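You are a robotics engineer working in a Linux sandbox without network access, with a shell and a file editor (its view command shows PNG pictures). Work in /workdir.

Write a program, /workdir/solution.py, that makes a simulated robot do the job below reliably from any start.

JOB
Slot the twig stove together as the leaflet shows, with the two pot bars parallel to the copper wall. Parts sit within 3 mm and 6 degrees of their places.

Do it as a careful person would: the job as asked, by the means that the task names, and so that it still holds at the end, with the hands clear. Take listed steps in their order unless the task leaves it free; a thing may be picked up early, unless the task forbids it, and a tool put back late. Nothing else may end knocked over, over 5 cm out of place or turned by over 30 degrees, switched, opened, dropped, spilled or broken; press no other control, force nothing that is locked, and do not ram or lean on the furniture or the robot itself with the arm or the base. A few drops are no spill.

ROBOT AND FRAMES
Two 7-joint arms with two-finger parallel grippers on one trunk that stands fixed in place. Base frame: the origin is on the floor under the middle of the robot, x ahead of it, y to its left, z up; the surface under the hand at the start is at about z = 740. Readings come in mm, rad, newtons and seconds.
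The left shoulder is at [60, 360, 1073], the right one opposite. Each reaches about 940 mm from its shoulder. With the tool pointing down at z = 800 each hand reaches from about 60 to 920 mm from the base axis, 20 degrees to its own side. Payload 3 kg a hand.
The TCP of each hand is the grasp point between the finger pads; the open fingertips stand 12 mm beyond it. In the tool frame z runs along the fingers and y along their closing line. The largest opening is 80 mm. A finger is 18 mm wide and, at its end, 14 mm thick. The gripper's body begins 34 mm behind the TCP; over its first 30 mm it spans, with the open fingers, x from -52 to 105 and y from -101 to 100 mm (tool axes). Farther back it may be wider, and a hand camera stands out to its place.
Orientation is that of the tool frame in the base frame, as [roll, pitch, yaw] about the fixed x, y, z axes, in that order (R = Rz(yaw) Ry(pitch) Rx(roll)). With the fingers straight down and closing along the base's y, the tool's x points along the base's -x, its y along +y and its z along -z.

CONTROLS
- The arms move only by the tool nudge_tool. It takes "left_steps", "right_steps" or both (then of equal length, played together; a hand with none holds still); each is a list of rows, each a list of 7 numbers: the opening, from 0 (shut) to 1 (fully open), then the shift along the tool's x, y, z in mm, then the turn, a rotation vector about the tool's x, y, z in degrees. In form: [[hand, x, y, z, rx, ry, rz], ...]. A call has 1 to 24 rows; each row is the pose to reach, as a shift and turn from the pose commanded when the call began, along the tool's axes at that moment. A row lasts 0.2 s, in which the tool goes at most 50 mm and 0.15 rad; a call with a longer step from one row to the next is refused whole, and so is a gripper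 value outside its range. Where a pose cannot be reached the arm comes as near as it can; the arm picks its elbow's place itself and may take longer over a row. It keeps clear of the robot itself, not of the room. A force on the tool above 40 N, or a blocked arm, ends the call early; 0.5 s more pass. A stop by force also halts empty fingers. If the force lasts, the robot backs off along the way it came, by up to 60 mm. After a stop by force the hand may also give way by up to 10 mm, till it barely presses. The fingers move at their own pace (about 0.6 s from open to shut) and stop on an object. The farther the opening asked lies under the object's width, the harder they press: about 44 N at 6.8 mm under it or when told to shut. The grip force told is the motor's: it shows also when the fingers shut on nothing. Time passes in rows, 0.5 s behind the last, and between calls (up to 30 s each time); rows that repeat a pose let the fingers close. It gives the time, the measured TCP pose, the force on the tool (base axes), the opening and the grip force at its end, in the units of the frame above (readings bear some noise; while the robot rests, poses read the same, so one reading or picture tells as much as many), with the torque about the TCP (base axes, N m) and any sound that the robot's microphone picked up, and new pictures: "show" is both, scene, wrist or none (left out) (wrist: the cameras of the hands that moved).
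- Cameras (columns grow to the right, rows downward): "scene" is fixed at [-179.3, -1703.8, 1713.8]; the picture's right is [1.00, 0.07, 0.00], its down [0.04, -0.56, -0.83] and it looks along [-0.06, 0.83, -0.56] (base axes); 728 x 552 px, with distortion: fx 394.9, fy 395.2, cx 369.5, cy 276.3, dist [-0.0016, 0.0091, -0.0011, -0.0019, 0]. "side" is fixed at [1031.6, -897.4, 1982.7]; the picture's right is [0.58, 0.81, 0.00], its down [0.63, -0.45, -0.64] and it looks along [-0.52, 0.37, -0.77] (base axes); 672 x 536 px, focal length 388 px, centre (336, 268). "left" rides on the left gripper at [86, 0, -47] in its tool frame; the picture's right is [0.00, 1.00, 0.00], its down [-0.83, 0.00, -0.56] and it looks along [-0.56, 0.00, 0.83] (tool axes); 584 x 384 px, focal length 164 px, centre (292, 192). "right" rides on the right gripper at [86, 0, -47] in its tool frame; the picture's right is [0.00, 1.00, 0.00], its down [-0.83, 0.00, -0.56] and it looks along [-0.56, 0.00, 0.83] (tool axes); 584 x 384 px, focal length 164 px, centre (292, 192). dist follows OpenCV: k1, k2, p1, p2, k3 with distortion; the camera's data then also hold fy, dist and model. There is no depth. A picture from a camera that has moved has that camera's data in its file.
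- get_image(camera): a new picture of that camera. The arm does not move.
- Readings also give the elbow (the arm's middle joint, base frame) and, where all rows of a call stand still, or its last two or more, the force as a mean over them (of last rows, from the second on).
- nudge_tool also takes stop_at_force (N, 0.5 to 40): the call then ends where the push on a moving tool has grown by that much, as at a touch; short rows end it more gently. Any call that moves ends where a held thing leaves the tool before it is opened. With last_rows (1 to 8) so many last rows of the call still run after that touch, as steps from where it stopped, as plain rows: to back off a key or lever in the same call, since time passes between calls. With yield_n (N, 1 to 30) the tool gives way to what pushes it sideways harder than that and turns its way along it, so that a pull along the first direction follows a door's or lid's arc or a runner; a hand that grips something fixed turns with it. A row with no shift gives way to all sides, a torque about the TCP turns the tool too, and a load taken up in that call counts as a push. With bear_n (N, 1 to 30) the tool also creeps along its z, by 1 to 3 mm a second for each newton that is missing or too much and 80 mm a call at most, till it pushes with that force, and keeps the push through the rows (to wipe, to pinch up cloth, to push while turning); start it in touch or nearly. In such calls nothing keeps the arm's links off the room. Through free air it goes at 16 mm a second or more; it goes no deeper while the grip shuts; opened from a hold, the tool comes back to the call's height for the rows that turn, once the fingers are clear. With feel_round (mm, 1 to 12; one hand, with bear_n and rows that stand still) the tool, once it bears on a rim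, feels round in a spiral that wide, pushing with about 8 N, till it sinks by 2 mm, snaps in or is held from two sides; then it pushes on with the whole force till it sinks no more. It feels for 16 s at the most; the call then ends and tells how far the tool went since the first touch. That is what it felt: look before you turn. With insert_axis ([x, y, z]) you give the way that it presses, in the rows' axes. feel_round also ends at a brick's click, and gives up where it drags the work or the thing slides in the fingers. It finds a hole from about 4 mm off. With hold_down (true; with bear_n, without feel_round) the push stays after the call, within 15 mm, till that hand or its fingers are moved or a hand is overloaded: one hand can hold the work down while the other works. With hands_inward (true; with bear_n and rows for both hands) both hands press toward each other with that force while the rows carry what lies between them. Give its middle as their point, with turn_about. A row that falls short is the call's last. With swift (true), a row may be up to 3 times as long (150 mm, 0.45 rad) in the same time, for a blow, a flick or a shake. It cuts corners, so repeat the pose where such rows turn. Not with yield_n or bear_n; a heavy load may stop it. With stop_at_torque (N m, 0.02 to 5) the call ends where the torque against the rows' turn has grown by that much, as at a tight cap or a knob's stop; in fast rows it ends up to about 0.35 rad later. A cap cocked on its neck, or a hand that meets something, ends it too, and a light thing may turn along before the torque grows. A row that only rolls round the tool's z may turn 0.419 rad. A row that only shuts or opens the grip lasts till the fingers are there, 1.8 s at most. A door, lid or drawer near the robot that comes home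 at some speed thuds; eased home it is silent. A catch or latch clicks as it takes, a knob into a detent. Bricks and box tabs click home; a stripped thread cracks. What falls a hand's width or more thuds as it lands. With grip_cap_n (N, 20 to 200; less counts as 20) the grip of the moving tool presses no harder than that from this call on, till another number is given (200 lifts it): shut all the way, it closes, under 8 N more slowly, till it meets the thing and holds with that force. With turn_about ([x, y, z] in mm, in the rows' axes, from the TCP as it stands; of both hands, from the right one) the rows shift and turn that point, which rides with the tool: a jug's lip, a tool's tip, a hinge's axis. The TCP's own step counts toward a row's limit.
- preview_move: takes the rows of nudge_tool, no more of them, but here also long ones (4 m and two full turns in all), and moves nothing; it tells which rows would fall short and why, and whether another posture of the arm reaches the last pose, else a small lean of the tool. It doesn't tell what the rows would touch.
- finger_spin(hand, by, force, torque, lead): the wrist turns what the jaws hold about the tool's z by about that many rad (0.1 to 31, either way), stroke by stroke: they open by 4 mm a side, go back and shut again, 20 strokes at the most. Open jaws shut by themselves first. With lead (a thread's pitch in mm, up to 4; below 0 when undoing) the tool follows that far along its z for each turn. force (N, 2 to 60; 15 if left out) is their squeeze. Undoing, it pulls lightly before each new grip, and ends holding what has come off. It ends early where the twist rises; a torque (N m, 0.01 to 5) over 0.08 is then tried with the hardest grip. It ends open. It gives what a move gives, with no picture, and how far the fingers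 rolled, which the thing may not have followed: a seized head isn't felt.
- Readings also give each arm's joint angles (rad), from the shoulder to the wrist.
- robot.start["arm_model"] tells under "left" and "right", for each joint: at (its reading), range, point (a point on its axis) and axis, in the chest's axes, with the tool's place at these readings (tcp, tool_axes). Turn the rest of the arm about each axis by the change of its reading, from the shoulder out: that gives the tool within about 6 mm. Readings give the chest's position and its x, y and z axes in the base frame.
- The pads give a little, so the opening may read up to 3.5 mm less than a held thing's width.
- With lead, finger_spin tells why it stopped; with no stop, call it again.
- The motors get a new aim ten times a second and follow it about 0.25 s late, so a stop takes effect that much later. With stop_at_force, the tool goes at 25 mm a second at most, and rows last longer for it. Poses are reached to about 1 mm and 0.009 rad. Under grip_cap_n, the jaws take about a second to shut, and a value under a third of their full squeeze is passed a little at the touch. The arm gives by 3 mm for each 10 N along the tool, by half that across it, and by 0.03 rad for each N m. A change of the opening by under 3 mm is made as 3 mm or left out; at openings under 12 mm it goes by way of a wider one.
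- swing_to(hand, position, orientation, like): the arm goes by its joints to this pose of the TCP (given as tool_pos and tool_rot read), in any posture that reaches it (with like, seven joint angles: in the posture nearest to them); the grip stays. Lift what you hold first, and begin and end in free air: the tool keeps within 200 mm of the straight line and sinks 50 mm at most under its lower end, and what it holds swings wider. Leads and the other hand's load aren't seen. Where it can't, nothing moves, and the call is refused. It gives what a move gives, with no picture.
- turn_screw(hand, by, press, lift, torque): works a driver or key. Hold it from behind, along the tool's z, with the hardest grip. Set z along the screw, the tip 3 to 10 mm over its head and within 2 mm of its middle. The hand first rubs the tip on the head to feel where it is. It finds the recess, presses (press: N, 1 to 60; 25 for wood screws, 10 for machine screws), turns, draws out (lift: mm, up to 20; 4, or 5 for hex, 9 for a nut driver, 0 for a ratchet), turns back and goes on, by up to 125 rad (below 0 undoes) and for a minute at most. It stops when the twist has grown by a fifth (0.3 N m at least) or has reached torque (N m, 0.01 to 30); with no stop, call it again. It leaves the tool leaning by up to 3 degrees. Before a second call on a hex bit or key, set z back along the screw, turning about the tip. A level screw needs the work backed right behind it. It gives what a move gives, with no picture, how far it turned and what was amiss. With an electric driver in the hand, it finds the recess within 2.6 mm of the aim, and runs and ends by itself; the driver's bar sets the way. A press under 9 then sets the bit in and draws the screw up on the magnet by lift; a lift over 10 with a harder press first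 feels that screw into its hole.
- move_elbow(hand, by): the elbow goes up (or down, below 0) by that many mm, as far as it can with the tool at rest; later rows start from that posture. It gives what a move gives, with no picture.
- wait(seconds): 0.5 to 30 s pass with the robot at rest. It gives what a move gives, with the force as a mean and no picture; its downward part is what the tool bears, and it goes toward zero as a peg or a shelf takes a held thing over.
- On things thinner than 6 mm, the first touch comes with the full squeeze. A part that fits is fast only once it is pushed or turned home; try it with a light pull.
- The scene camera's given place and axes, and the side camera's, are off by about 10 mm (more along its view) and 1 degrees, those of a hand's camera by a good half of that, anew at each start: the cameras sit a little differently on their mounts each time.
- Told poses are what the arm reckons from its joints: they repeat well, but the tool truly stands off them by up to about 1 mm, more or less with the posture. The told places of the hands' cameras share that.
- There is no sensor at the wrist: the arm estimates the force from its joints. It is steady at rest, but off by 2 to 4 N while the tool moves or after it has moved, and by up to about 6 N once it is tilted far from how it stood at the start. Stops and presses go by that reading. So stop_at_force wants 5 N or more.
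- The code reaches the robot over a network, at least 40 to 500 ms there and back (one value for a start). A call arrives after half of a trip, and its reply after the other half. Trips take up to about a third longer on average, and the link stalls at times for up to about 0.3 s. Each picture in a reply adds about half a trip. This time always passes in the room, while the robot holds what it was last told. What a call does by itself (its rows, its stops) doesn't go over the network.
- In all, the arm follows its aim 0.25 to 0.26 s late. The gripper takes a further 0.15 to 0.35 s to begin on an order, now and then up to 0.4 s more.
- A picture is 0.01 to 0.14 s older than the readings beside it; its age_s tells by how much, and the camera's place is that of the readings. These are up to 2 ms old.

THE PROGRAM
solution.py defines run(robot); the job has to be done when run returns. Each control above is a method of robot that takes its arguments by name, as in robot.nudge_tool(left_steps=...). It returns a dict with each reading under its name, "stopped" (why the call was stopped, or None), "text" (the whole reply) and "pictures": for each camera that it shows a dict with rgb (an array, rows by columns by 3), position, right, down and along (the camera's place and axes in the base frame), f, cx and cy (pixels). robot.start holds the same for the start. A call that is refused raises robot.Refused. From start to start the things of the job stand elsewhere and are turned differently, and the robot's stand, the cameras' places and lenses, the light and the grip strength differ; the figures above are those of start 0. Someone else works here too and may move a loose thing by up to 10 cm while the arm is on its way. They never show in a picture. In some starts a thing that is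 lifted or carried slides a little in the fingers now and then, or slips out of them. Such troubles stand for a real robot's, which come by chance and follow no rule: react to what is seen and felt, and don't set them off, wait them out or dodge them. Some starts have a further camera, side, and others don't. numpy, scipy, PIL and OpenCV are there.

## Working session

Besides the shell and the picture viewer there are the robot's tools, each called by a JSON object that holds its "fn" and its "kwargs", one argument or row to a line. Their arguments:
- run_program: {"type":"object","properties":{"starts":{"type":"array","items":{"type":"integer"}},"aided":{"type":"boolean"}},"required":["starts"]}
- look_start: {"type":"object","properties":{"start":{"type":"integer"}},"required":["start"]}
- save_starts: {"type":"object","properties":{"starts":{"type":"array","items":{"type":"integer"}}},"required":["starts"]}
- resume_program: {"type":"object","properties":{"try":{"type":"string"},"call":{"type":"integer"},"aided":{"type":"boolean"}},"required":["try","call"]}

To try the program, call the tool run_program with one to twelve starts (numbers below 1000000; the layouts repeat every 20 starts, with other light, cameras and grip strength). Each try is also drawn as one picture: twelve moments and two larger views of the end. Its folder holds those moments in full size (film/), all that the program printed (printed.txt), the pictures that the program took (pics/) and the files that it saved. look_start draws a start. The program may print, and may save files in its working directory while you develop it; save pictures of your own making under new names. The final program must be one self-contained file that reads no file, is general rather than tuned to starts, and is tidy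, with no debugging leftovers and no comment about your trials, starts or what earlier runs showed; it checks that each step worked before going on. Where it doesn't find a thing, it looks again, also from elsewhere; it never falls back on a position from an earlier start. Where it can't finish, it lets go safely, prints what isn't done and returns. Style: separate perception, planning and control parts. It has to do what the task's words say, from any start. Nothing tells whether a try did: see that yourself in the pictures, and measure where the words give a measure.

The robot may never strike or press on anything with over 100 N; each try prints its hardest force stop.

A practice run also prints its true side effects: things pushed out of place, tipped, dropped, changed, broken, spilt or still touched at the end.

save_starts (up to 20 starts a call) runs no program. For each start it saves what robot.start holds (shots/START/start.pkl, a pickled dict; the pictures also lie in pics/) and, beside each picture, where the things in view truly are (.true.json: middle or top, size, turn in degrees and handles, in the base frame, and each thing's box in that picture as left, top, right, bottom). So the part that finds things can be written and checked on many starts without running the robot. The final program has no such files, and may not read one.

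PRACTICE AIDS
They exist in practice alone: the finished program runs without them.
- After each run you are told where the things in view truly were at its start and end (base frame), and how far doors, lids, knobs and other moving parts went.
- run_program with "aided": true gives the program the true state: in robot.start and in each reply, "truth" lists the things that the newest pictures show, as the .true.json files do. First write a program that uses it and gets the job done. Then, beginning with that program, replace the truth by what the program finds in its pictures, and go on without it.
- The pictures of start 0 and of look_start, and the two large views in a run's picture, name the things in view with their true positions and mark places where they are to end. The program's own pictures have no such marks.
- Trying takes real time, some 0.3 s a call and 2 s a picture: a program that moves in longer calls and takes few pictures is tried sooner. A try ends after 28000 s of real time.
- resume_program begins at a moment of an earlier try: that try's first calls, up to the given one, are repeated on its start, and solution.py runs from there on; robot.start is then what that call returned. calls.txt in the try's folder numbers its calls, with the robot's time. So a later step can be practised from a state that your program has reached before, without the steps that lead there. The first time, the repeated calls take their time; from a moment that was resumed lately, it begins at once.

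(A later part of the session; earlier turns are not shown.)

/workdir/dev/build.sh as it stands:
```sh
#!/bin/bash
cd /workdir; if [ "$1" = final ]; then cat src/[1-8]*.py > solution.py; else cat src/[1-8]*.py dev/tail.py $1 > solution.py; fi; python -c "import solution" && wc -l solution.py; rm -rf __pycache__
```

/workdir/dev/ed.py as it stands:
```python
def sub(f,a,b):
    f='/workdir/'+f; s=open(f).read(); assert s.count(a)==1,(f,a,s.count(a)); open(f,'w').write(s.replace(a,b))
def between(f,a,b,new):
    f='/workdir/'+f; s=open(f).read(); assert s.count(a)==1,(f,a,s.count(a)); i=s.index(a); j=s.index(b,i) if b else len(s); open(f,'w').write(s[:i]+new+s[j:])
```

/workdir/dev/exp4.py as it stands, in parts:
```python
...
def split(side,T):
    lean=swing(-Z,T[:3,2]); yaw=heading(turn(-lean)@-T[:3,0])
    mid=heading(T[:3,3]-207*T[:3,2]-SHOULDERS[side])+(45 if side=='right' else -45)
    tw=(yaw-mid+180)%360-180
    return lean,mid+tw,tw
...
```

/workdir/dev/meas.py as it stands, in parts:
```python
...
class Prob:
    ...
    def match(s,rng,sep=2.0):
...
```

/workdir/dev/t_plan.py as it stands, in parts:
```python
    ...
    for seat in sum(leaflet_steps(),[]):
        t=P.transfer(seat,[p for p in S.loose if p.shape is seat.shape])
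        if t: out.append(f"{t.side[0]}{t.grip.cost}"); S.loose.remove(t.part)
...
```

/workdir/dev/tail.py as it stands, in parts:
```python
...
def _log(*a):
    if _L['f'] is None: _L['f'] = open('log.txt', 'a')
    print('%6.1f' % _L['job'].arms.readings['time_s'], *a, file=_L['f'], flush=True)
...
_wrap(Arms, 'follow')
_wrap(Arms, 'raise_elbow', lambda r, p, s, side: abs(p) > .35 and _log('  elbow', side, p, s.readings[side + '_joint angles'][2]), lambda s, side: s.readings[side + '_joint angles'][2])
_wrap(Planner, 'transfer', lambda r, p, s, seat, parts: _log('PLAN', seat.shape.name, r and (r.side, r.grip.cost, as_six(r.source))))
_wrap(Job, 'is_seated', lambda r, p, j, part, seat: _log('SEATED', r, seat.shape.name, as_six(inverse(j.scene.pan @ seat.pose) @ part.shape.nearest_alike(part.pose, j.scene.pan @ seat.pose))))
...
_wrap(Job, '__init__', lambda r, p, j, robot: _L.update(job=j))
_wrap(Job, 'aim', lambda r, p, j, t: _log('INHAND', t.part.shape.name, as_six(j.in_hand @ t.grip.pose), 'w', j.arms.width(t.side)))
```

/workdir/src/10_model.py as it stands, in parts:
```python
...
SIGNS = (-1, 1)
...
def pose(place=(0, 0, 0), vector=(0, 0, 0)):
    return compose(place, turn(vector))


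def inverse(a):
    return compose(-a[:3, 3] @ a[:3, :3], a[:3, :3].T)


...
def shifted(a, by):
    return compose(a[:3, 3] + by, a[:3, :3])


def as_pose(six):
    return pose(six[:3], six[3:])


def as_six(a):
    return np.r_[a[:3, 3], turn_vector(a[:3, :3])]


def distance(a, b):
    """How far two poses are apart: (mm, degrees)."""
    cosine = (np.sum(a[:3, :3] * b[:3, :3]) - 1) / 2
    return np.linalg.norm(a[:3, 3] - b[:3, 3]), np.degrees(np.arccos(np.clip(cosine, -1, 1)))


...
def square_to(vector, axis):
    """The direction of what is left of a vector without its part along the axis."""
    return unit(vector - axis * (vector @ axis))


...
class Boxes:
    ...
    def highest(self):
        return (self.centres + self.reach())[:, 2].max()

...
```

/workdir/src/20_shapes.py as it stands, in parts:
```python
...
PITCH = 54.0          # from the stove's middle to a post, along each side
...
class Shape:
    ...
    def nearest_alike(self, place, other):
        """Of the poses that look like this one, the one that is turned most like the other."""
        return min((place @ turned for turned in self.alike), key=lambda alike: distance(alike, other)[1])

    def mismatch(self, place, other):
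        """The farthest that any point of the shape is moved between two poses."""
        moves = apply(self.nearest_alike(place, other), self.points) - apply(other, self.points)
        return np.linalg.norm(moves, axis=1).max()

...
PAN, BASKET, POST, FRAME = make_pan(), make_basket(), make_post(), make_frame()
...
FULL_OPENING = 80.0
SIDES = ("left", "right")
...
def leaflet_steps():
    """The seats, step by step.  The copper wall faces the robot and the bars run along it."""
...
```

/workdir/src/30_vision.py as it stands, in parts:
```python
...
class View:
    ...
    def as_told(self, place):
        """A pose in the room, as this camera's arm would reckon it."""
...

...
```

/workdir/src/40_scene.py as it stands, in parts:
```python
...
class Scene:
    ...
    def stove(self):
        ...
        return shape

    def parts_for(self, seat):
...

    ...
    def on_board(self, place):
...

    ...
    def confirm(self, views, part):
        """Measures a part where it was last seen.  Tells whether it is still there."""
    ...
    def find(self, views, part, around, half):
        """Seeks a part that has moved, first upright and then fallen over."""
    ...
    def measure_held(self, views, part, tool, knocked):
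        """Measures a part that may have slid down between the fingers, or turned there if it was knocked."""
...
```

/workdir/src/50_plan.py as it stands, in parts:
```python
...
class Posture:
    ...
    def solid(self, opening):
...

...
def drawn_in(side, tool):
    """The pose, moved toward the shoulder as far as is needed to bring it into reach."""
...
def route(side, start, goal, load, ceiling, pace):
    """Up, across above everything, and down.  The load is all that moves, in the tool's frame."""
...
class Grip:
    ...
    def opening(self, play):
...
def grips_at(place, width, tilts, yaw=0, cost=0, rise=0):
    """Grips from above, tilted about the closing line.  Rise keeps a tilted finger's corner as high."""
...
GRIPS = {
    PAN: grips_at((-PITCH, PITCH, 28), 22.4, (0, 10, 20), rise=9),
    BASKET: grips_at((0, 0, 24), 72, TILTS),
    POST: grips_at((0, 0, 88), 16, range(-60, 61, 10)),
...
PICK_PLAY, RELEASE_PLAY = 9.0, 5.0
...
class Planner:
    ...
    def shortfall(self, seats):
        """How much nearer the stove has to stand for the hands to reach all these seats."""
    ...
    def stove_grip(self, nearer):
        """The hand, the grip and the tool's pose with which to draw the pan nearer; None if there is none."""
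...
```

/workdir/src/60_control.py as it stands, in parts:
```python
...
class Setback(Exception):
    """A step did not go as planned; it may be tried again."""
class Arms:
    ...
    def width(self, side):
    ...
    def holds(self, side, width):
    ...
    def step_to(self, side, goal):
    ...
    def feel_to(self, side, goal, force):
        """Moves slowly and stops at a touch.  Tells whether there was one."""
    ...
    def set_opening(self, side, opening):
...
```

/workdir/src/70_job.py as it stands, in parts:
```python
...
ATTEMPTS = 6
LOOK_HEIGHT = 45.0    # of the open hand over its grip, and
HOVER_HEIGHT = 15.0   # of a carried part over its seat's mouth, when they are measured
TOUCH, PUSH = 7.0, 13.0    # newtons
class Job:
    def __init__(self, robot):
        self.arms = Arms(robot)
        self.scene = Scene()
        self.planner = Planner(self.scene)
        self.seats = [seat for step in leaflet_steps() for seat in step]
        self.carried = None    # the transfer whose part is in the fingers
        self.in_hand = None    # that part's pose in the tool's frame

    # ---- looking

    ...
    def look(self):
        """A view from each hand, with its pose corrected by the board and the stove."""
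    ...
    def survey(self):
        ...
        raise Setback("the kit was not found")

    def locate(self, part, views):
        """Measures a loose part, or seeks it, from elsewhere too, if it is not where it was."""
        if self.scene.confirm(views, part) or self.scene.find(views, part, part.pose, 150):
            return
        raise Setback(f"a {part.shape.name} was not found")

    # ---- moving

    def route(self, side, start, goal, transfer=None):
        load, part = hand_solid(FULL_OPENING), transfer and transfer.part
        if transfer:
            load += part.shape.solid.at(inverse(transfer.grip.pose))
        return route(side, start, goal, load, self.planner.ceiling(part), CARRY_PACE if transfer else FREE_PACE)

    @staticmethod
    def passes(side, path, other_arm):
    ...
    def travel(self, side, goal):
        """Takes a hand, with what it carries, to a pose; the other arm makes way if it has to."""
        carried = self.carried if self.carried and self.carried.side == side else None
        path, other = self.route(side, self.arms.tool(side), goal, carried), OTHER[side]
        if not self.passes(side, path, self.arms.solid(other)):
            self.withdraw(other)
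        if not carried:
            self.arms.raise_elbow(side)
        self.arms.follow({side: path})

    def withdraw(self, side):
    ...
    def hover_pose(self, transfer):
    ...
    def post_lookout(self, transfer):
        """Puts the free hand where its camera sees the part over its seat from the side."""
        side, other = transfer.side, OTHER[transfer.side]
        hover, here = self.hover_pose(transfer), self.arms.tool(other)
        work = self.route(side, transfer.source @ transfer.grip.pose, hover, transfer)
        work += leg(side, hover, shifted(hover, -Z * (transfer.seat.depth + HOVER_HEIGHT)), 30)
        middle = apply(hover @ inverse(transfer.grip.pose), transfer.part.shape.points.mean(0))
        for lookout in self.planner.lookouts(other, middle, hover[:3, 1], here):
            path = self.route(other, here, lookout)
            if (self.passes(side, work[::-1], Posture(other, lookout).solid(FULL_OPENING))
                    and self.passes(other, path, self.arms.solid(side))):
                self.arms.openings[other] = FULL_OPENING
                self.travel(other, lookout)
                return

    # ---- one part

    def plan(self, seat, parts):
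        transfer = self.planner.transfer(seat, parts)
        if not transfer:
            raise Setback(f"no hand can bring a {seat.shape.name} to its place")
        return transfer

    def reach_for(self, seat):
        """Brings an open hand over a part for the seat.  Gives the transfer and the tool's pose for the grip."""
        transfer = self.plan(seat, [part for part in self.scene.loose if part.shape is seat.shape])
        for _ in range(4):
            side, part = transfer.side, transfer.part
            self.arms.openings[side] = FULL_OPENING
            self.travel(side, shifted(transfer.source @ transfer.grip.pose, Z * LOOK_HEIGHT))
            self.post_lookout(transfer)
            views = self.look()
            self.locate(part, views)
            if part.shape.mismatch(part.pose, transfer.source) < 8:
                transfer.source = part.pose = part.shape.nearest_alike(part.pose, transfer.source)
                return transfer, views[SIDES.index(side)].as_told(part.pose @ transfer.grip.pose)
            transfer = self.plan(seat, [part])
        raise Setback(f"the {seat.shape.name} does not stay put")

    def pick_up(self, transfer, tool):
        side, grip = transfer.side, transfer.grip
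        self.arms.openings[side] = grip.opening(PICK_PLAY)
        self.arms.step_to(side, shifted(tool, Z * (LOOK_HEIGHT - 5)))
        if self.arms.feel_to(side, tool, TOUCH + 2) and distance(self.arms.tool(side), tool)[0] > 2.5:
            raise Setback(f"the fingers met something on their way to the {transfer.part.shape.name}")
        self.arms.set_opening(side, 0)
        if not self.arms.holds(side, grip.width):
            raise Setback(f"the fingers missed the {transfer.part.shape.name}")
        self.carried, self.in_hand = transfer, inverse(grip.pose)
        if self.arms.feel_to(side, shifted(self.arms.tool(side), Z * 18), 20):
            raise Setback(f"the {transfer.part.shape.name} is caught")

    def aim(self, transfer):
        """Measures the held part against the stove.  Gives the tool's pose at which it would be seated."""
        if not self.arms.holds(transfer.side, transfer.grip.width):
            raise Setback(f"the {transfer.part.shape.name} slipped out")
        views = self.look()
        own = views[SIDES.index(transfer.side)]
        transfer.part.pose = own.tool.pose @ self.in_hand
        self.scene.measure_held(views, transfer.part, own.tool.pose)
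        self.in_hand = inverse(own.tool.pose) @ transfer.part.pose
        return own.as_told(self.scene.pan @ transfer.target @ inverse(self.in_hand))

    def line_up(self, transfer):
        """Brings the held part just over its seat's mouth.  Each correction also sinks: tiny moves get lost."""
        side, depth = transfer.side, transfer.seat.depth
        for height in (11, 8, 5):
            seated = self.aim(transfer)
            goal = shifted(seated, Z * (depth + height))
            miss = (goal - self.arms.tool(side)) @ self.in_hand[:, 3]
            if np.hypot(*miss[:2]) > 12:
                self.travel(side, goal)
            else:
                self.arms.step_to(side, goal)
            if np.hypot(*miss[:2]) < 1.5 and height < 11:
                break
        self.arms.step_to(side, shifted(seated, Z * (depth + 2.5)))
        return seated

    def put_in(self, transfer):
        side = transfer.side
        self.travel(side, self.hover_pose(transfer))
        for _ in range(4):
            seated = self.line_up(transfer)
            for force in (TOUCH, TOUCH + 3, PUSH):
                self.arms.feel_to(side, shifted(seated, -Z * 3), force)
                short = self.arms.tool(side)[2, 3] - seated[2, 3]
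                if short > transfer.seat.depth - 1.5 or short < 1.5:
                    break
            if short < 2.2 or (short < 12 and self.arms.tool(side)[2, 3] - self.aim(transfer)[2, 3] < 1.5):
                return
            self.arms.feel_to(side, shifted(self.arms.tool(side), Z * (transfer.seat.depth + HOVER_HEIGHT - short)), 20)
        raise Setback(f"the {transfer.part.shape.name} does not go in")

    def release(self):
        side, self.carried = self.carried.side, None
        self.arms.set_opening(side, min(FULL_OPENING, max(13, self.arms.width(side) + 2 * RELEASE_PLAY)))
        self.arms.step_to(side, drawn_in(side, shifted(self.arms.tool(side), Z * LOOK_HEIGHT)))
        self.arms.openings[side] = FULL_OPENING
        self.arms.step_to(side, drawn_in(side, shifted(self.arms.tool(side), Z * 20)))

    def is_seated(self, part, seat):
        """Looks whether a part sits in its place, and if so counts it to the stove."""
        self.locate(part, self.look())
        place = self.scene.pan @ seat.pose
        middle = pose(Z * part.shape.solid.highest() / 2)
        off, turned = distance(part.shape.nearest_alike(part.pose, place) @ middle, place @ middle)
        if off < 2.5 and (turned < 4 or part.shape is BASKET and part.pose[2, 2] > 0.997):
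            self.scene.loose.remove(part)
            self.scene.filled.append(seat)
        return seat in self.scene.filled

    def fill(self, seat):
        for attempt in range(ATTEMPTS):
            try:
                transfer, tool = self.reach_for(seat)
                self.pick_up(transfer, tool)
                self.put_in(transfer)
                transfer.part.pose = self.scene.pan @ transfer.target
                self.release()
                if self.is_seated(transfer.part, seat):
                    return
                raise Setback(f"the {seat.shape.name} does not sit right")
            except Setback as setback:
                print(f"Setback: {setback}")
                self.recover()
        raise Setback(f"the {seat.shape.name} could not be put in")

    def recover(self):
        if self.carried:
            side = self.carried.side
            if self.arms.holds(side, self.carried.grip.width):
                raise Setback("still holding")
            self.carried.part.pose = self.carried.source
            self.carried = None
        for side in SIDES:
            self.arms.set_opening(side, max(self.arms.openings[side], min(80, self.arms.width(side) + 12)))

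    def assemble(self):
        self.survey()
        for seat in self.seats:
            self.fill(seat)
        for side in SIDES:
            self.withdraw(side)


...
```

```bash
cd /workdir; python - <<'E'
import sys; sys.path.insert(0,'dev')
from ed import *
sub('src/50_plan.py',"    PAN: grips_at((-PITCH, PITCH, 28), 22.4, (0, 10, 20), rise=9),\n","    PAN: [grip for s in SIGNS for grip in grips_at((-PITCH, s * PITCH, 28), 22.4, (0, 15, 30), rise=9)],\n")
J='src/70_job.py'
sub(J,"HOVER_HEIGHT = 15.0 ","HOVER_HEIGHT = 22.0 ")
sub(J,'''        self.in_hand = None    # that part's pose in the tool's frame
''','''        self.in_hand = None    # that part's pose in the tool's frame
        self.astray = None     # the transfer whose part has not been seen since the fingers left it
''')
between(J,'    def locate(self, part, views):','    # ---- moving','''    def locate(self, part, views):
        """Measures a loose part, or seeks it, from elsewhere too, if it is not where it was."""
        if self.scene.confirm(views, part) or self.scene.find(views, part, part.pose, 150):
            return
        raise Setback(f"a {part.shape.name} was not found")

''')
sub(J,'''            self.withdraw(other)
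        if not carried:''','''            self.withdraw(other)
            if not self.passes(side, path, self.arms.solid(other)):
                raise Setback("the arms are in each other's way")
        if not carried:''')
sub(J,"self.route(side, transfer.source @ transfer.grip.pose, hover, transfer)","self.route(side, transfer.grasp, hover, transfer)")
between(J,'    # ---- one part',None,'''    # ---- one part

    def plan(self, seat, parts):
        transfer = self.planner.transfer(seat, parts, self.scene.pan)
        if not transfer:
            raise Setback(f"no hand can bring a {seat.shape.name} to its place")
        return transfer

    def reach_for(self, seat):
        """Brings an open hand over a part for the seat.  Gives the transfer and the tool's pose for the grip."""
        transfer = self.plan(seat, self.scene.parts_for(seat))
        for _ in range(4):
            side, part = transfer.side, transfer.part
            self.arms.openings[side] = FULL_OPENING
            self.travel(side, shifted(transfer.grasp, Z * LOOK_HEIGHT))
            self.post_lookout(transfer)
            views = self.look()
            self.locate(part, views)
            if part.shape.mismatch(part.pose, transfer.source) < 8:
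                transfer.source = part.pose = part.shape.nearest_alike(part.pose, transfer.source)
                return transfer, views[SIDES.index(side)].as_told(transfer.grasp)
            transfer = self.plan(seat, [part])
        raise Setback(f"the {seat.shape.name} does not stay put")

    def take_hold(self, side, grip, tool, play):
        self.arms.openings[side] = grip.opening(play)
        self.arms.step_to(side, shifted(tool, Z * (LOOK_HEIGHT - 5)))
        if self.arms.feel_to(side, tool, TOUCH + 2) and distance(self.arms.tool(side), tool)[0] > 2.5:
            raise Setback("the fingers met something on their way down")
        self.arms.set_opening(side, 0)
        if not self.arms.holds(side, grip.width):
            raise Setback("the fingers missed their grip")

    def pick_up(self, transfer, tool):
        side, self.astray = transfer.side, transfer
        self.take_hold(side, transfer.grip, tool, PICK_PLAY + np.linalg.norm(transfer.lean))
        along_pads = as_six(inverse(self.arms.tool(side)) @ tool) * (1, 0, 1, 0, 1, 0)
        self.carried, self.in_hand, self.astray = transfer, as_pose(along_pads) @ inverse(transfer.grip.pose), None
        if self.arms.feel_to(side, shifted(self.arms.tool(side), Z * 18), 20):
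            raise Setback(f"the {transfer.part.shape.name} is caught")

    def aim(self, transfer, knocked):
        """Measures the held part against the stove.  Gives the tool's pose at which it would be seated."""
        if not self.arms.holds(transfer.side, transfer.grip.width):
            raise Setback(f"the {transfer.part.shape.name} slipped out")
        views = self.look()
        own = views[SIDES.index(transfer.side)]
        transfer.part.pose = own.tool.pose @ self.in_hand
        self.scene.measure_held(views, transfer.part, own.tool.pose, knocked)
        self.in_hand = inverse(own.tool.pose) @ transfer.part.pose
        return own.as_told(self.scene.pan @ transfer.target @ inverse(self.in_hand))

    def line_up(self, transfer, knocked):
        """Brings the held part over its seat's mouth, measuring again after a large correction."""
        side = transfer.side
        for height in (16, 12, 8):
            seated = self.aim(transfer, knocked)
            goal = shifted(seated, Z * (transfer.seat.depth + height))
            miss = np.hypot(*((goal - self.arms.tool(side)) @ self.in_hand[:, 3])[:2])
            if miss > 12:
                self.travel(side, goal)
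            else:
                self.arms.feel_to(side, goal, TOUCH)
            if miss < 2:
                break
        return seated

    def put_in(self, transfer):
        """Lowers the held part into its seat; where it catches, lifts it and tries a little to one side."""
        side, seat = transfer.side, transfer.seat
        self.travel(side, self.hover_pose(transfer))
        for attempt, aside in enumerate((0, 0, 2, -2)):
            seated = self.line_up(transfer, attempt > 0)
            seated = shifted(seated, aside * square_to(seated[:3, 0], Z))
            self.arms.feel_to(side, shifted(seated, Z * (seat.depth + 3)), TOUCH)
            for force in (TOUCH, PUSH):
                self.arms.feel_to(side, shifted(seated, -Z * force / 2), force)
                short = self.arms.tool(side)[2, 3] - seated[2, 3]
                if short > seat.depth - 1.5 or short < 1.5:
                    break
            if short < seat.guided or self.arms.tool(side)[2, 3] - self.aim(transfer, True)[2, 3] < seat.guided:
                return
            self.arms.feel_to(side, shifted(self.arms.tool(side), Z * max(8, seat.depth + HOVER_HEIGHT - short)), 20)
        raise Setback(f"the {transfer.part.shape.name} does not go in")

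    def let_go(self, side):
        """Opens the fingers a little, draws them up, and opens them wide."""
        if self.carried:
            self.carried.part.pose = self.arms.tool(side) @ self.in_hand
            self.astray, self.carried = self.carried, None
        self.arms.set_opening(side, min(FULL_OPENING, max(13, self.arms.width(side) + 2 * RELEASE_PLAY)))
        self.arms.step_to(side, drawn_in(side, shifted(self.arms.tool(side), Z * LOOK_HEIGHT)))
        self.arms.openings[side] = FULL_OPENING
        self.arms.step_to(side, drawn_in(side, shifted(self.arms.tool(side), Z * 20)))

    def is_seated(self, part, seat):
        """Looks whether a part sits in its place, and if so counts it to the stove."""
        place, views = self.scene.pan @ seat.pose, self.look()
        if distance(part.pose, place)[0] < seat.guided + 5:
            part.pose = place
        self.locate(part, views)
        middle = pose(Z * part.shape.solid.highest() / 2)
        off, turned = distance(part.shape.nearest_alike(part.pose, place) @ middle, self.scene.pan @ seat.pose @ middle)
        if off < 2.5 and (turned < 4 or part.shape is BASKET and part.pose[2, 2] > 0.997):
            self.scene.loose.remove(part)
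            self.scene.filled.append(seat)
        return seat in self.scene.filled

    def fill(self, seat):
        for _ in range(ATTEMPTS):
            try:
                if not (self.carried or self.astray):
                    self.pick_up(*self.reach_for(seat))
                if self.carried:
                    self.put_in(self.carried)
                    self.let_go(self.carried.side)
                seated, self.astray = self.is_seated(self.astray.part, seat), None
                if seated:
                    return
            except Setback as setback:
                print(f"Setback: {setback}")
                self.recover()
        raise Setback(f"the {seat.shape.name} could not be put in")

    def recover(self):
        for side in SIDES:
            holding = self.carried and self.carried.side == side and self.arms.holds(side, self.carried.grip.width)
            if self.arms.openings[side] < FULL_OPENING and not holding:
                self.let_go(side)

    def draw_stove_nearer(self):
        """Slides the pan toward the robot if the hands could not reach its far side."""
        nearer = self.planner.shortfall([seat for seat in self.seats if seat not in self.scene.filled])
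        if nearer:
            side, grip, tool = self.planner.stove_grip(nearer)
            on_pan = inverse(self.scene.pan) @ tool
            self.travel(side, shifted(tool, Z * LOOK_HEIGHT))
            own = self.look()[SIDES.index(side)]
            self.take_hold(side, grip, own.as_told(self.scene.pan @ on_pan), RELEASE_PLAY)
            start = self.arms.tool(side)
            self.arms.feel_to(side, shifted(start, -X * nearer), 20)
            self.scene.pan = self.scene.on_board(self.arms.tool(side) @ inverse(start) @ self.scene.pan)
            self.let_go(side)

    def assemble(self):
        self.survey()
        for seat in self.seats:
            self.fill(seat)
            if seat.shape is BASKET:
                self.draw_stove_nearer()
        for side in SIDES:
            self.withdraw(side)


def run(robot):
    job = Job(robot)
    try:
        job.assemble()
        print("The stove is assembled.")
    except (Setback, robot.Refused) as trouble:
        print(f"Stopped: {trouble}")
''')
T='dev/tail.py'
sub(T,"lambda r, p, s, seat, parts: _log('PLAN', seat.shape.name, r and (r.side, r.grip.cost, as_six(r.source))))","lambda r, p, s, seat, parts, pan: pan is s.scene.pan and _log('PLAN', seat.shape.name, r and (r.side, r.grip.cost, as_six(r.source), r.lean)))\n_wrap(Planner, 'shortfall', lambda r, *a: _log('SHORTFALL', r))")
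sub(T,"lambda r, p, j, t: _log('INHAND'","lambda r, p, j, t, k: _log('INHAND'")
sub(T,"abs(p) > .35 and _log","p != s.readings[side + '_joint angles'][2] and _log")
between('dev/t_plan.py',"        t=P.transfer(seat",None,'''        t=P.transfer(seat,S.parts_for(seat),S.pan)
        if t: out.append(f"{t.side[0]}{t.grip.cost}"+(f"L{np.linalg.norm(t.lean):.0f}" if t.lean.any() else '')); S.loose.remove(t.part)
        else: out.append('NONE')
        S.filled.append(seat)
        if seat.shape is BASKET:
            n=P.shortfall(sum(leaflet_steps(),[])[1:])
            if n: g=P.stove_grip(n); out.append(f'pull{n}{g and (g[0],g[1].cost)}'); S.pan=shifted(S.pan,-X*n)
    print(*out,round(time.time()-t0))
''')
E
cd dev; OMP_NUM_THREADS=1 python t_plan.py 0 1 2 3 4 5 6 14 15 | sed 's/survey.*\] [0-9]* //'
```

```text
0 [729.  80.] l0 r30 l10 r0 r20 l10 l10 l0 l0 r10 r40 r10 6
1 [779.  80.] l20 pull45('left', 0) r30 l10 r0 r20 l10 l10 l0 l0L5 r10 r40 r10 7
2 [729. -70.] l20 r10 r20 r0 r0 r30 l20 l10 l10 r0 r0 r0 6
3 [729.  30.] l0 r20 l20 r0 r10 l20 l10 l0 l0 r0 r10 r0 7
4 [579. -70.] l0 r10 r10 r10 r10 l0 l0 l0 l0 r0 r0 r0 7
5 [629.  80.] l20 r0 r20 r0 r0 l0 l0 l0 l0 r0 r0 r0 8
6 [629.  30.] l0 r0 r10 r0 r10 l0 l0 l0 l0 r0 r0 r0 5
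14 [629. 130.] l0 r10 l0 r0 r0 l0 l0 l0 l0 r0 r10 r0 4
15 [579. 130.] l30 r0 l0 r10 r10 l0 l0 l0 l0 r0 r0 r0 6
```

```bash
cd /workdir; dev/build.sh; cat > dev/sum.py <<'E'
# summary of a batch: setbacks, searches, slides
import re,glob,sys,numpy as np
np.set_printoptions(precision=1,suppress=True)
for f in sorted(glob.glob(f'/workdir/runs/{sys.argv[1]}*/log.txt')):
    on=False; out=[]; prev=None; n=0
    for l in open(f):
        l=re.sub(' +',' ',l.strip())
        if 'SURVEY' in l:
            on=True
            if float(l.split()[0])>30: out.append(l[:40])
        if not on: continue
        m=re.match(r'([\d.]+) INHAND (.*?) \[(.*)\] w (.*)',l)
        if 'PLAN' in l: prev=np.zeros(6); n=0
        if m:
            v=np.array(m[3].split(),float); n+=1
            if abs(v-prev).max()>2.5 or n>2: out.append(f'{m[1]} in hand {m[2]} {v}')
            prev=v
        if 'SETBACK' in l or ' search ' in l and 'slow' not in l or 'SEATED False' in l: out.append(l[:150])
    print(f.split('/')[3],*out,sep='\n   ')
E
```

```text
1530 solution.py
```

{"fn": "run_program", "kwargs": {
  "starts": [20,21,41,23,25,30,31,32,37,38,2,15],
  "aided": true
}}

```text
start 20: the program ran to its end; ended at 432 s after 261 calls; force stops 0; side effects: none; picture: runs/011_start20/film.png
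truly, at the start (base frame, mm): black fire basket middle [612.0, 51.0, 766.0], turned -31.0 degrees; grooved corner post middle [634.0, -55.0, 805.0], turned -90.0 degrees; grooved corner post middle [634.0, -115.0, 805.0], turned -90.0 degrees; grooved corner post middle [634.0, -175.0, 805.0], turned -90.0 degrees; grooved corner post middle [634.0, -235.0, 805.0], turned -90.0 degrees; vented stove wall middle [640.0, 360.0, 790.0], turned -90.0 degrees; vented stove wall middle [705.0, 360.0, 790.0], turned -90.0 degrees; vented stove wall middle [770.0, 360.0, 790.0], turned -90.0 degrees; copper feed wall middle [834.0, 360.0, 790.0], turned -90.0 degrees; black top frame middle [779.0, -95.0, 758.0], turned -90.0 degrees; pot bar middle [779.0, -205.0, 761.0], turned 0.0 degrees; pot bar middle [779.0, -260.0, 761.0], turned 0.0 degrees; twig stove board middle [729.0, 80.0, 751.0], turned -90.0 degrees; square ash pan middle [754.0, 80.0, 765.0], turned -90.0 degrees
truly, at the end (base frame, mm): black fire basket middle [755.0, 80.0, 778.0], turned -4.0 degrees; grooved corner post middle [808.0, 134.0, 817.0], turned 0.0 degrees; grooved corner post middle [700.0, 134.0, 817.0], turned -180.0 degrees; grooved corner post middle [700.0, 26.0, 817.0], turned -90.0 degrees; grooved corner post middle [808.0, 26.0, 817.0], turned -180.0 degrees; vented stove wall middle [808.0, 80.0, 822.0], turned -90.0 degrees; vented stove wall middle [754.0, 26.0, 822.0], turned 0.0 degrees; vented stove wall middle [754.0, 134.0, 822.0], turned 0.0 degrees; copper feed wall middle [700.0, 81.0, 822.0], turned -90.0 degrees; black top frame middle [753.0, 81.0, 872.0], turned -90.0 degrees; pot bar middle [775.0, 81.0, 878.0], turned 90.0 degrees; pot bar middle [731.0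, 80.0, 878.0], turned 90.0 degrees
The stove is assembled.

start 21: the program ran to its end; ended at 320 s after 188 calls; force stops 0; side effects: none; picture: runs/011_start21/film.png
truly, at the start (base frame, mm): black fire basket middle [834.0, 222.0, 766.0], turned -121.0 degrees; grooved corner post middle [684.0, -55.0, 805.0], turned -90.0 degrees; grooved corner post middle [684.0, -115.0, 805.0], turned -90.0 degrees; grooved corner post middle [684.0, -175.0, 805.0], turned -90.0 degrees; grooved corner post middle [684.0, -235.0, 805.0], turned -90.0 degrees; vented stove wall middle [690.0, 360.0, 790.0], turned -90.0 degrees; vented stove wall middle [755.0, 360.0, 790.0], turned -90.0 degrees; vented stove wall middle [820.0, 360.0, 790.0], turned -90.0 degrees; copper feed wall middle [884.0, 360.0, 790.0], turned -90.0 degrees; black top frame middle [849.0, -103.0, 758.0], turned -172.0 degrees; pot bar middle [829.0, -205.0, 761.0], turned 0.0 degrees; pot bar middle [829.0, -260.0, 761.0], turned 0.0 degrees
truly, at the end (base frame, mm): black fire basket middle [761.0, 82.0, 778.0], turned -143.0 degrees; grooved corner post middle [814.0, 136.0, 817.0], turned -89.0 degrees; grooved corner post middle [706.0, 136.0, 817.0], turned -179.0 degrees; grooved corner post middle [707.0, 27.0, 817.0], turned -90.0 degrees; grooved corner post middle [815.0, 28.0, 817.0], turned -180.0 degrees; vented stove wall middle [814.0, 82.0, 822.0], turned -90.0 degrees; vented stove wall middle [754.0, 360.0, 790.0], turned -90.0 degrees; vented stove wall middle [819.0, 360.0, 790.0], turned -90.0 degrees; copper feed wall middle [884.0, 360.0, 790.0], turned -90.0 degrees; black top frame middle [849.0, -103.0, 758.0], turned -172.0 degrees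; pot bar middle [829.0, -205.0, 761.0], turned 0.0 degrees; pot bar middle [829.0, -260.0, 761.0], turned 0.0 degrees; square ash pan middle [760.0, 82.0, 765.0], turned -90.0 degrees; twig stove board middle [779.0, 80.0, 751.0], turned -90.0 degrees; twig stove leaflet middle [1070.0, 67.0, 873.0], turned -95.0 degrees
Setback: the fingers missed their grip
Setback: the fingers missed their grip
Setback: the fingers missed their grip
Stopped: the vented wall could not be put in

start 41: the program ran to its end; ended at 508 s after 290 calls; force stops 0; side effects: none; picture: runs/011_start41/film.png
truly, at the start (base frame, mm): black fire basket middle [834.0, 222.0, 766.0], turned -121.0 degrees; grooved corner post middle [684.0, -55.0, 805.0], turned -90.0 degrees; grooved corner post middle [684.0, -115.0, 805.0], turned -90.0 degrees; grooved corner post middle [684.0, -175.0, 805.0], turned -90.0 degrees; grooved corner post middle [684.0, -235.0, 805.0], turned -90.0 degrees; vented stove wall middle [690.0, 360.0, 790.0], turned -90.0 degrees; vented stove wall middle [755.0, 360.0, 790.0], turned -90.0 degrees; vented stove wall middle [820.0, 360.0, 790.0], turned -90.0 degrees; copper feed wall middle [884.0, 360.0, 790.0], turned -90.0 degrees; black top frame middle [849.0, -103.0, 758.0], turned -172.0 degrees; pot bar middle [829.0, -205.0, 761.0], turned 0.0 degrees; pot bar middle [829.0, -260.0, 761.0], turned 0.0 degrees; twig stove board middle [779.0, 80.0, 751.0], turned -90.0 degrees; square ash pan middle [804.0, 80.0, 765.0], turned -90.0 degrees
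truly, at the end (base frame, mm): black fire basket middle [757.0, 82.0, 778.0], turned -135.0 degrees; grooved corner post middle [809.0, 137.0, 817.0], turned -89.0 degrees; grooved corner post middle [701.0, 135.0, 817.0], turned -179.0 degrees; grooved corner post middle [704.0, 27.0, 817.0], turned -89.0 degrees; grooved corner post middle [812.0, 29.0, 817.0], turned -179.0 degrees; vented stove wall middle [811.0, 83.0, 822.0], turned -89.0 degrees; vented stove wall middle [757.0, 29.0, 822.0], turned 1.0 degrees; vented stove wall middle [755.0, 136.0, 822.0], turned 1.0 degrees; copper feed wall middle [702.0, 82.0, 822.0], turned -89.0 degrees; black top frame middle [756.0, 82.0, 872.0], turned -89.0 degrees; pot bar middle [778.0, 83.0, 878.0], turned 91.0 degrees; pot bar middle [734.0, 82.0, 878.0], turned 91.0 degrees
The stove is assembled.

start 23: the program ran to its end; ended at 504 s after 258 calls; force stops 0; side effects: none; picture: runs/011_start23/film.png
truly, at the start (base frame, mm): black fire basket middle [610.0, -10.0, 766.0], turned 54.0 degrees; grooved corner post middle [634.0, -105.0, 805.0], turned -90.0 degrees; grooved corner post middle [634.0, -165.0, 805.0], turned -90.0 degrees; grooved corner post middle [634.0, -225.0, 805.0], turned -90.0 degrees; grooved corner post middle [634.0, -285.0, 805.0], turned -90.0 degrees; vented stove wall middle [640.0, 310.0, 790.0], turned -90.0 degrees; vented stove wall middle [705.0, 310.0, 790.0], turned -90.0 degrees; vented stove wall middle [770.0, 310.0, 790.0], turned -90.0 degrees; copper feed wall middle [834.0, 310.0, 790.0], turned -90.0 degrees; black top frame middle [747.0, -156.0, 758.0], turned 70.0 degrees; pot bar middle [779.0, -255.0, 761.0], turned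 0.0 degrees; pot bar middle [779.0, -310.0, 761.0], turned 0.0 degrees; twig stove board middle [729.0, 30.0, 751.0], turned -90.0 degrees; square ash pan middle [754.0, 30.0, 765.0], turned -90.0 degrees
truly, at the end (base frame, mm): black fire basket middle [754.0, 30.0, 778.0], turned 88.0 degrees; grooved corner post middle [808.0, 85.0, 817.0], turned 0.0 degrees; grooved corner post middle [700.0, 84.0, 817.0], turned -180.0 degrees; grooved corner post middle [700.0, -24.0, 817.0], turned -90.0 degrees; grooved corner post middle [808.0, -24.0, 817.0], turned -180.0 degrees; vented stove wall middle [808.0, 30.0, 822.0], turned -90.0 degrees; vented stove wall middle [754.0, -23.0, 822.0], turned 0.0 degrees; vented stove wall middle [753.0, 85.0, 822.0], turned 0.0 degrees; copper feed wall middle [700.0, 31.0, 822.0], turned -90.0 degrees; black top frame middle [754.0, 31.0, 873.0], turned 90.0 degrees; pot bar middle [776.0, 31.0, 879.0], turned 90.0 degrees; pot bar middle [732.0, 31.0, 879.0], turned 90.0 degrees
The stove is assembled.

start 25: the program ran to its end; ended at 414 s after 261 calls; force stops 0; side effects: none; picture: runs/011_start25/film.png
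truly, at the start (base frame, mm): black fire basket middle [468.0, 182.0, 764.0], turned 103.0 degrees; grooved corner post middle [534.0, -55.0, 805.0], turned -90.0 degrees; grooved corner post middle [534.0, -115.0, 805.0], turned -90.0 degrees; grooved corner post middle [534.0, -175.0, 805.0], turned -90.0 degrees; grooved corner post middle [534.0, -235.0, 805.0], turned -90.0 degrees; vented stove wall middle [540.0, 360.0, 790.0], turned -90.0 degrees; vented stove wall middle [605.0, 360.0, 790.0], turned -90.0 degrees; vented stove wall middle [670.0, 360.0, 790.0], turned -90.0 degrees; copper feed wall middle [734.0, 360.0, 790.0], turned -90.0 degrees; black top frame middle [684.0, -73.0, 758.0], turned -179.0 degrees; pot bar middle [679.0, -205.0, 761.0], turned 0.0 degrees; pot bar middle [679.0, -260.0, 761.0], turned 0.0 degrees; square ash pan middle [654.0, 80.0, 765.0], turned -90.0 degrees; twig stove board middle [629.0, 80.0, 751.0], turned -90.0 degrees
truly, at the end (base frame, mm): black fire basket middle [654.0, 80.0, 778.0], turned 141.0 degrees; grooved corner post middle [708.0, 26.0, 817.0], turned -90.0 degrees; grooved corner post middle [600.0, 26.0, 817.0], turned -90.0 degrees; grooved corner post middle [600.0, 134.0, 817.0], turned -90.0 degrees; grooved corner post middle [708.0, 134.0, 817.0], turned -180.0 degrees; vented stove wall middle [653.0, 134.0, 822.0], turned 0.0 degrees; vented stove wall middle [654.0, 27.0, 822.0], turned 0.0 degrees; vented stove wall middle [708.0, 80.0, 822.0], turned -90.0 degrees; copper feed wall middle [600.0, 80.0, 822.0], turned -90.0 degrees; black top frame middle [653.0, 81.0, 873.0], turned -90.0 degrees; pot bar middle [675.0, 81.0, 879.0], turned 90.0 degrees; pot bar middle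 [631.0, 81.0, 879.0], turned 90.0 degrees
The stove is assembled.

start 30: the program ran to its end; ended at 540 s after 276 calls; force stops 0; side effects: none; picture: runs/011_start30/film.png
truly, at the start (base frame, mm): black fire basket middle [676.0, 195.0, 766.0], turned -172.0 degrees; grooved corner post middle [584.0, -105.0, 805.0], turned -90.0 degrees; grooved corner post middle [584.0, -165.0, 805.0], turned -90.0 degrees; grooved corner post middle [584.0, -225.0, 805.0], turned -90.0 degrees; grooved corner post middle [584.0, -285.0, 805.0], turned -90.0 degrees; vented stove wall middle [590.0, 310.0, 790.0], turned -90.0 degrees; vented stove wall middle [655.0, 310.0, 790.0], turned -90.0 degrees; vented stove wall middle [720.0, 310.0, 790.0], turned -90.0 degrees; copper feed wall middle [784.0, 310.0, 790.0], turned -90.0 degrees; black top frame middle [729.0, -145.0, 758.0], turned -90.0 degrees; pot bar middle [729.0, -255.0, 761.0], turned 0.0 degrees; pot bar middle [729.0, -310.0, 761.0], turned 0.0 degrees; square ash pan middle [704.0, 30.0, 765.0], turned -90.0 degrees; twig stove board middle [679.0, 30.0, 751.0], turned -90.0 degrees
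truly, at the end (base frame, mm): black fire basket middle [705.0, 30.0, 778.0], turned -87.0 degrees; grooved corner post middle [650.0, -24.0, 817.0], turned -90.0 degrees; grooved corner post middle [650.0, 84.0, 817.0], turned -90.0 degrees; grooved corner post middle [758.0, 85.0, 817.0], turned -180.0 degrees; grooved corner post middle [758.0, -24.0, 817.0], turned 180.0 degrees; vented stove wall middle [703.0, 85.0, 822.0], turned 0.0 degrees; vented stove wall middle [758.0, 30.0, 822.0], turned -90.0 degrees; vented stove wall middle [704.0, -24.0, 822.0], turned 0.0 degrees; copper feed wall middle [650.0, 31.0, 822.0], turned -90.0 degrees; black top frame middle [704.0, 31.0, 873.0], turned -89.0 degrees; pot bar middle [682.0, 30.0, 879.0], turned 91.0 degrees; pot bar middle [726.0, 32.0, 879.0], turned 90.0 degrees
The stove is assembled.

start 31: the program ran to its end; ended at 520 s after 264 calls; force stops 0; side effects: none; picture: runs/011_start31/film.png
truly, at the start (base frame, mm): black fire basket middle [590.0, 164.0, 766.0], turned -71.0 degrees; grooved corner post middle [634.0, -105.0, 805.0], turned -90.0 degrees; grooved corner post middle [634.0, -165.0, 805.0], turned -90.0 degrees; grooved corner post middle [634.0, -225.0, 805.0], turned -90.0 degrees; grooved corner post middle [634.0, -285.0, 805.0], turned -90.0 degrees; vented stove wall middle [640.0, 310.0, 790.0], turned -90.0 degrees; vented stove wall middle [705.0, 310.0, 790.0], turned -90.0 degrees; vented stove wall middle [770.0, 310.0, 790.0], turned -90.0 degrees; copper feed wall middle [834.0, 310.0, 790.0], turned -90.0 degrees; black top frame middle [806.0, -146.0, 758.0], turned 99.0 degrees; pot bar middle [779.0, -255.0, 761.0], turned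 0.0 degrees; pot bar middle [779.0, -310.0, 761.0], turned 0.0 degrees; twig stove board middle [729.0, 30.0, 751.0], turned -90.0 degrees; square ash pan middle [754.0, 30.0, 765.0], turned -90.0 degrees
truly, at the end (base frame, mm): black fire basket middle [754.0, 31.0, 778.0], turned 61.0 degrees; grooved corner post middle [808.0, 85.0, 817.0], turned 0.0 degrees; grooved corner post middle [700.0, 85.0, 817.0], turned -180.0 degrees; grooved corner post middle [700.0, -24.0, 817.0], turned -90.0 degrees; grooved corner post middle [808.0, -24.0, 817.0], turned -180.0 degrees; vented stove wall middle [808.0, 30.0, 822.0], turned -90.0 degrees; vented stove wall middle [700.0, 30.0, 822.0], turned -90.0 degrees; vented stove wall middle [754.0, 84.0, 822.0], turned 0.0 degrees; copper feed wall middle [754.0, -24.0, 822.0], turned 0.0 degrees; black top frame middle [753.0, 31.0, 872.0], turned 90.0 degrees; pot bar middle [775.0, 31.0, 878.0], turned 90.0 degrees; pot bar middle [731.0, 31.0, 878.0], turned 90.0 degrees
The stove is assembled.

start 32: the program ran to its end; ended at 462 s after 256 calls; force stops 0; side effects: none; picture: runs/011_start32/film.png
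truly, at the start (base frame, mm): black fire basket middle [610.0, 61.0, 766.0], turned -122.0 degrees; grooved corner post middle [634.0, -55.0, 805.0], turned -90.0 degrees; grooved corner post middle [634.0, -115.0, 805.0], turned -90.0 degrees; grooved corner post middle [634.0, -175.0, 805.0], turned -90.0 degrees; grooved corner post middle [634.0, -235.0, 805.0], turned -90.0 degrees; vented stove wall middle [640.0, 360.0, 790.0], turned -90.0 degrees; vented stove wall middle [705.0, 360.0, 790.0], turned -90.0 degrees; vented stove wall middle [770.0, 360.0, 790.0], turned -90.0 degrees; copper feed wall middle [834.0, 360.0, 790.0], turned -90.0 degrees; black top frame middle [779.0, -95.0, 758.0], turned -90.0 degrees; pot bar middle [779.0, -205.0, 761.0], turned 0.0 degrees; pot bar middle [779.0, -260.0, 761.0], turned 0.0 degrees; square ash pan middle [754.0, 80.0, 765.0], turned -90.0 degrees; twig stove board middle [729.0, 80.0, 751.0], turned -90.0 degrees
truly, at the end (base frame, mm): black fire basket middle [755.0, 80.0, 778.0], turned -98.0 degrees; grooved corner post middle [808.0, 134.0, 817.0], turned 0.0 degrees; grooved corner post middle [700.0, 26.0, 817.0], turned -90.0 degrees; grooved corner post middle [700.0, 134.0, 817.0], turned 180.0 degrees; grooved corner post middle [808.0, 26.0, 817.0], turned 180.0 degrees; vented stove wall middle [808.0, 80.0, 822.0], turned -90.0 degrees; vented stove wall middle [754.0, 27.0, 822.0], turned 0.0 degrees; vented stove wall middle [753.0, 135.0, 822.0], turned 0.0 degrees; copper feed wall middle [700.0, 80.0, 822.0], turned -90.0 degrees; black top frame middle [753.0, 80.0, 872.0], turned -90.0 degrees; pot bar middle [775.0, 80.0, 878.0], turned 90.0 degrees; pot bar middle [731.0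, 80.0, 878.0], turned 90.0 degrees
The stove is assembled.

start 37: the program ran to its end; ended at 459 s after 273 calls; force stops 0; side effects: none; picture: runs/011_start37/film.png
truly, at the start (base frame, mm): black fire basket middle [574.0, 118.0, 765.0], turned -90.0 degrees; grooved corner post middle [634.0, -55.0, 805.0], turned -90.0 degrees; grooved corner post middle [634.0, -115.0, 805.0], turned -90.0 degrees; grooved corner post middle [634.0, -175.0, 805.0], turned -90.0 degrees; grooved corner post middle [634.0, -235.0, 805.0], turned -90.0 degrees; vented stove wall middle [640.0, 360.0, 790.0], turned -90.0 degrees; vented stove wall middle [705.0, 360.0, 790.0], turned -90.0 degrees; vented stove wall middle [770.0, 360.0, 790.0], turned -90.0 degrees; copper feed wall middle [834.0, 360.0, 790.0], turned -90.0 degrees; black top frame middle [770.0, -96.0, 758.0], turned -64.0 degrees; pot bar middle [779.0, -205.0, 761.0], turned 0.0 degrees; pot bar middle [779.0, -260.0, 761.0], turned 0.0 degrees; twig stove board middle [729.0, 80.0, 751.0], turned -90.0 degrees; square ash pan middle [754.0, 80.0, 765.0], turned -90.0 degrees
truly, at the end (base frame, mm): black fire basket middle [754.0, 81.0, 778.0], turned 154.0 degrees; grooved corner post middle [808.0, 134.0, 817.0], turned 0.0 degrees; grooved corner post middle [700.0, 26.0, 817.0], turned -90.0 degrees; grooved corner post middle [700.0, 134.0, 817.0], turned -180.0 degrees; grooved corner post middle [808.0, 26.0, 817.0], turned 180.0 degrees; vented stove wall middle [808.0, 80.0, 822.0], turned -90.0 degrees; vented stove wall middle [754.0, 26.0, 822.0], turned 0.0 degrees; vented stove wall middle [700.0, 80.0, 822.0], turned -90.0 degrees; copper feed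 wall middle [754.0, 134.0, 822.0], turned 0.0 degrees; black top frame middle [753.0, 80.0, 872.0], turned -90.0 degrees; pot bar middle [775.0, 80.0, 878.0], turned 90.0 degrees; pot bar middle [731.0, 80.0, 878.0], turned 90.0 degrees
The stove is assembled.

start 38: the program ran to its end; ended at 521 s after 283 calls; force stops 0; side effects: none; picture: runs/011_start38/film.png
truly, at the start (base frame, mm): black fire basket middle [590.0, -118.0, 766.0], turned 85.0 degrees; grooved corner post middle [634.0, -205.0, 805.0], turned -90.0 degrees; grooved corner post middle [634.0, -265.0, 805.0], turned -90.0 degrees; grooved corner post middle [634.0, -325.0, 805.0], turned -90.0 degrees; grooved corner post middle [634.0, -385.0, 805.0], turned -90.0 degrees; vented stove wall middle [640.0, 210.0, 790.0], turned -90.0 degrees; vented stove wall middle [705.0, 210.0, 790.0], turned -90.0 degrees; vented stove wall middle [770.0, 210.0, 790.0], turned -90.0 degrees; copper feed wall middle [834.0, 210.0, 790.0], turned -90.0 degrees; black top frame middle [807.0, -259.0, 758.0], turned -88.0 degrees; pot bar middle [779.0, -355.0, 761.0], turned 0.0 degrees; pot bar middle [779.0, -410.0, 761.0], turned 0.0 degrees; square ash pan middle [754.0, -70.0, 765.0], turned -90.0 degrees; twig stove board middle [729.0, -70.0, 751.0], turned -90.0 degrees
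truly, at the end (base frame, mm): black fire basket middle [753.0, -69.0, 778.0], turned 102.0 degrees; grooved corner post middle [700.0, -124.0, 817.0], turned -90.0 degrees; grooved corner post middle [700.0, -16.0, 817.0], turned -90.0 degrees; grooved corner post middle [808.0, -15.0, 817.0], turned -180.0 degrees; grooved corner post middle [808.0, -124.0, 817.0], turned 180.0 degrees; vented stove wall middle [808.0, -70.0, 822.0], turned -90.0 degrees; vented stove wall middle [755.0, -124.0, 822.0], turned 0.0 degrees; vented stove wall middle [754.0, -16.0, 822.0], turned 0.0 degrees; copper feed wall middle [700.0, -69.0, 822.0], turned -90.0 degrees; black top frame middle [755.0, -70.0, 872.0], turned -90.0 degrees; pot bar middle [779.0, -355.0, 761.0], turned 0.0 degrees; pot bar middle [776.0, -70.0, 878.0], turned 90.0 degrees; square ash pan middle [754.0, -70.0, 765.0], turned -90.0 degrees; twig stove board middle [729.0, -70.0, 751.0], turned -90.0 degrees; twig stove leaflet middle [1031.0, -41.0, 873.0], turned -94.0 degrees
Setback: stopped in row 2 (right hand): the held thing left the tool; the commanded pose is now the measured one
Setback: the fingers missed their grip
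Setback: the fingers missed their grip
Setback: the fingers missed their grip
Stopped: the pot bar could not be put in

start 2: the program ran to its end; ended at 550 s after 280 calls; force stops 0; side effects: none; picture: runs/011_start2/film.png
truly, at the start (base frame, mm): black fire basket middle [755.0, 63.0, 766.0], turned -171.0 degrees; grooved corner post middle [634.0, -205.0, 805.0], turned -90.0 degrees; grooved corner post middle [634.0, -265.0, 805.0], turned -90.0 degrees; grooved corner post middle [634.0, -325.0, 805.0], turned -90.0 degrees; grooved corner post middle [634.0, -385.0, 805.0], turned -90.0 degrees; vented stove wall middle [640.0, 210.0, 790.0], turned -90.0 degrees; vented stove wall middle [705.0, 210.0, 790.0], turned -90.0 degrees; vented stove wall middle [770.0, 210.0, 790.0], turned -90.0 degrees; copper feed wall middle [834.0, 210.0, 790.0], turned -90.0 degrees; black top frame middle [779.0, -245.0, 758.0], turned -90.0 degrees; pot bar middle [779.0, -355.0, 761.0], turned 0.0 degrees; pot bar middle [779.0, -410.0, 761.0], turned 0.0 degrees; square ash pan middle [754.0, -70.0, 765.0], turned -90.0 degrees
truly, at the end (base frame, mm): black fire basket middle [754.0, -70.0, 778.0], turned 121.0 degrees; grooved corner post middle [700.0, -16.0, 817.0], turned -90.0 degrees; grooved corner post middle [700.0, -124.0, 817.0], turned -90.0 degrees; grooved corner post middle [808.0, -16.0, 817.0], turned -180.0 degrees; grooved corner post middle [808.0, -124.0, 817.0], turned -180.0 degrees; vented stove wall middle [808.0, -71.0, 822.0], turned -90.0 degrees; vented stove wall middle [754.0, -16.0, 822.0], turned -1.0 degrees; vented stove wall middle [754.0, -124.0, 822.0], turned 0.0 degrees; copper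 feed wall middle [700.0, -69.0, 822.0], turned -90.0 degrees; black top frame middle [753.0, -70.0, 872.0], turned -90.0 degrees; pot bar middle [776.0, -70.0, 878.0], turned 90.0 degrees; pot bar middle [732.0, -69.0, 878.0], turned 90.0 degrees
Setback: the vented wall does not stay put
The stove is assembled.

start 15: the program ran to its end; ended at 484 s after 276 calls; force stops 0; side effects: none; picture: runs/011_start15/film.png
truly, at the start (base frame, mm): black fire basket middle [423.0, 120.0, 765.0], turned -18.0 degrees; grooved corner post middle [484.0, -5.0, 805.0], turned -90.0 degrees; grooved corner post middle [484.0, -65.0, 805.0], turned -90.0 degrees; grooved corner post middle [484.0, -125.0, 805.0], turned -90.0 degrees; grooved corner post middle [484.0, -185.0, 805.0], turned -90.0 degrees; vented stove wall middle [490.0, 410.0, 790.0], turned -90.0 degrees; vented stove wall middle [555.0, 410.0, 790.0], turned -90.0 degrees; vented stove wall middle [620.0, 410.0, 790.0], turned -90.0 degrees; copper feed wall middle [684.0, 410.0, 790.0], turned -90.0 degrees; black top frame middle [592.0, -60.0, 758.0], turned -79.0 degrees; pot bar middle [629.0, -155.0, 761.0], turned 0.0 degrees; pot bar middle [629.0, -210.0, 761.0], turned 0.0 degrees; square ash pan middle [604.0, 130.0, 765.0], turned -90.0 degrees; twig stove board middle [579.0, 130.0, 751.0], turned -90.0 degrees
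truly, at the end (base frame, mm): black fire basket middle [604.0, 130.0, 778.0], turned -11.0 degrees; grooved corner post middle [658.0, 184.0, 817.0], turned -90.0 degrees; grooved corner post middle [658.0, 77.0, 817.0], turned -90.0 degrees; grooved corner post middle [550.0, 184.0, 817.0], turned -90.0 degrees; grooved corner post middle [550.0, 76.0, 817.0], turned -90.0 degrees; vented stove wall middle [604.0, 184.0, 822.0], turned 0.0 degrees; vented stove wall middle [550.0, 131.0, 822.0], turned -90.0 degrees; vented stove wall middle [658.0, 130.0, 822.0], turned -90.0 degrees; copper feed wall middle [604.0, 77.0, 822.0], turned 0.0 degrees; black top frame middle [604.0, 131.0, 873.0], turned -89.0 degrees; pot bar middle [626.0, 132.0, 879.0], turned 91.0 degrees; pot bar middle [582.0, 131.0, 879.0], turned 91.0 degrees; teal pack towel middle [615.0, -612.0, 761.0], its own corners [[711.0, -531.0, 741.0], [686.0, -605.0, 741.0], [575.0, -714.0, 758.0], [632.0, -541.0, 747.0]], 22% lying open
The stove is assembled.
```

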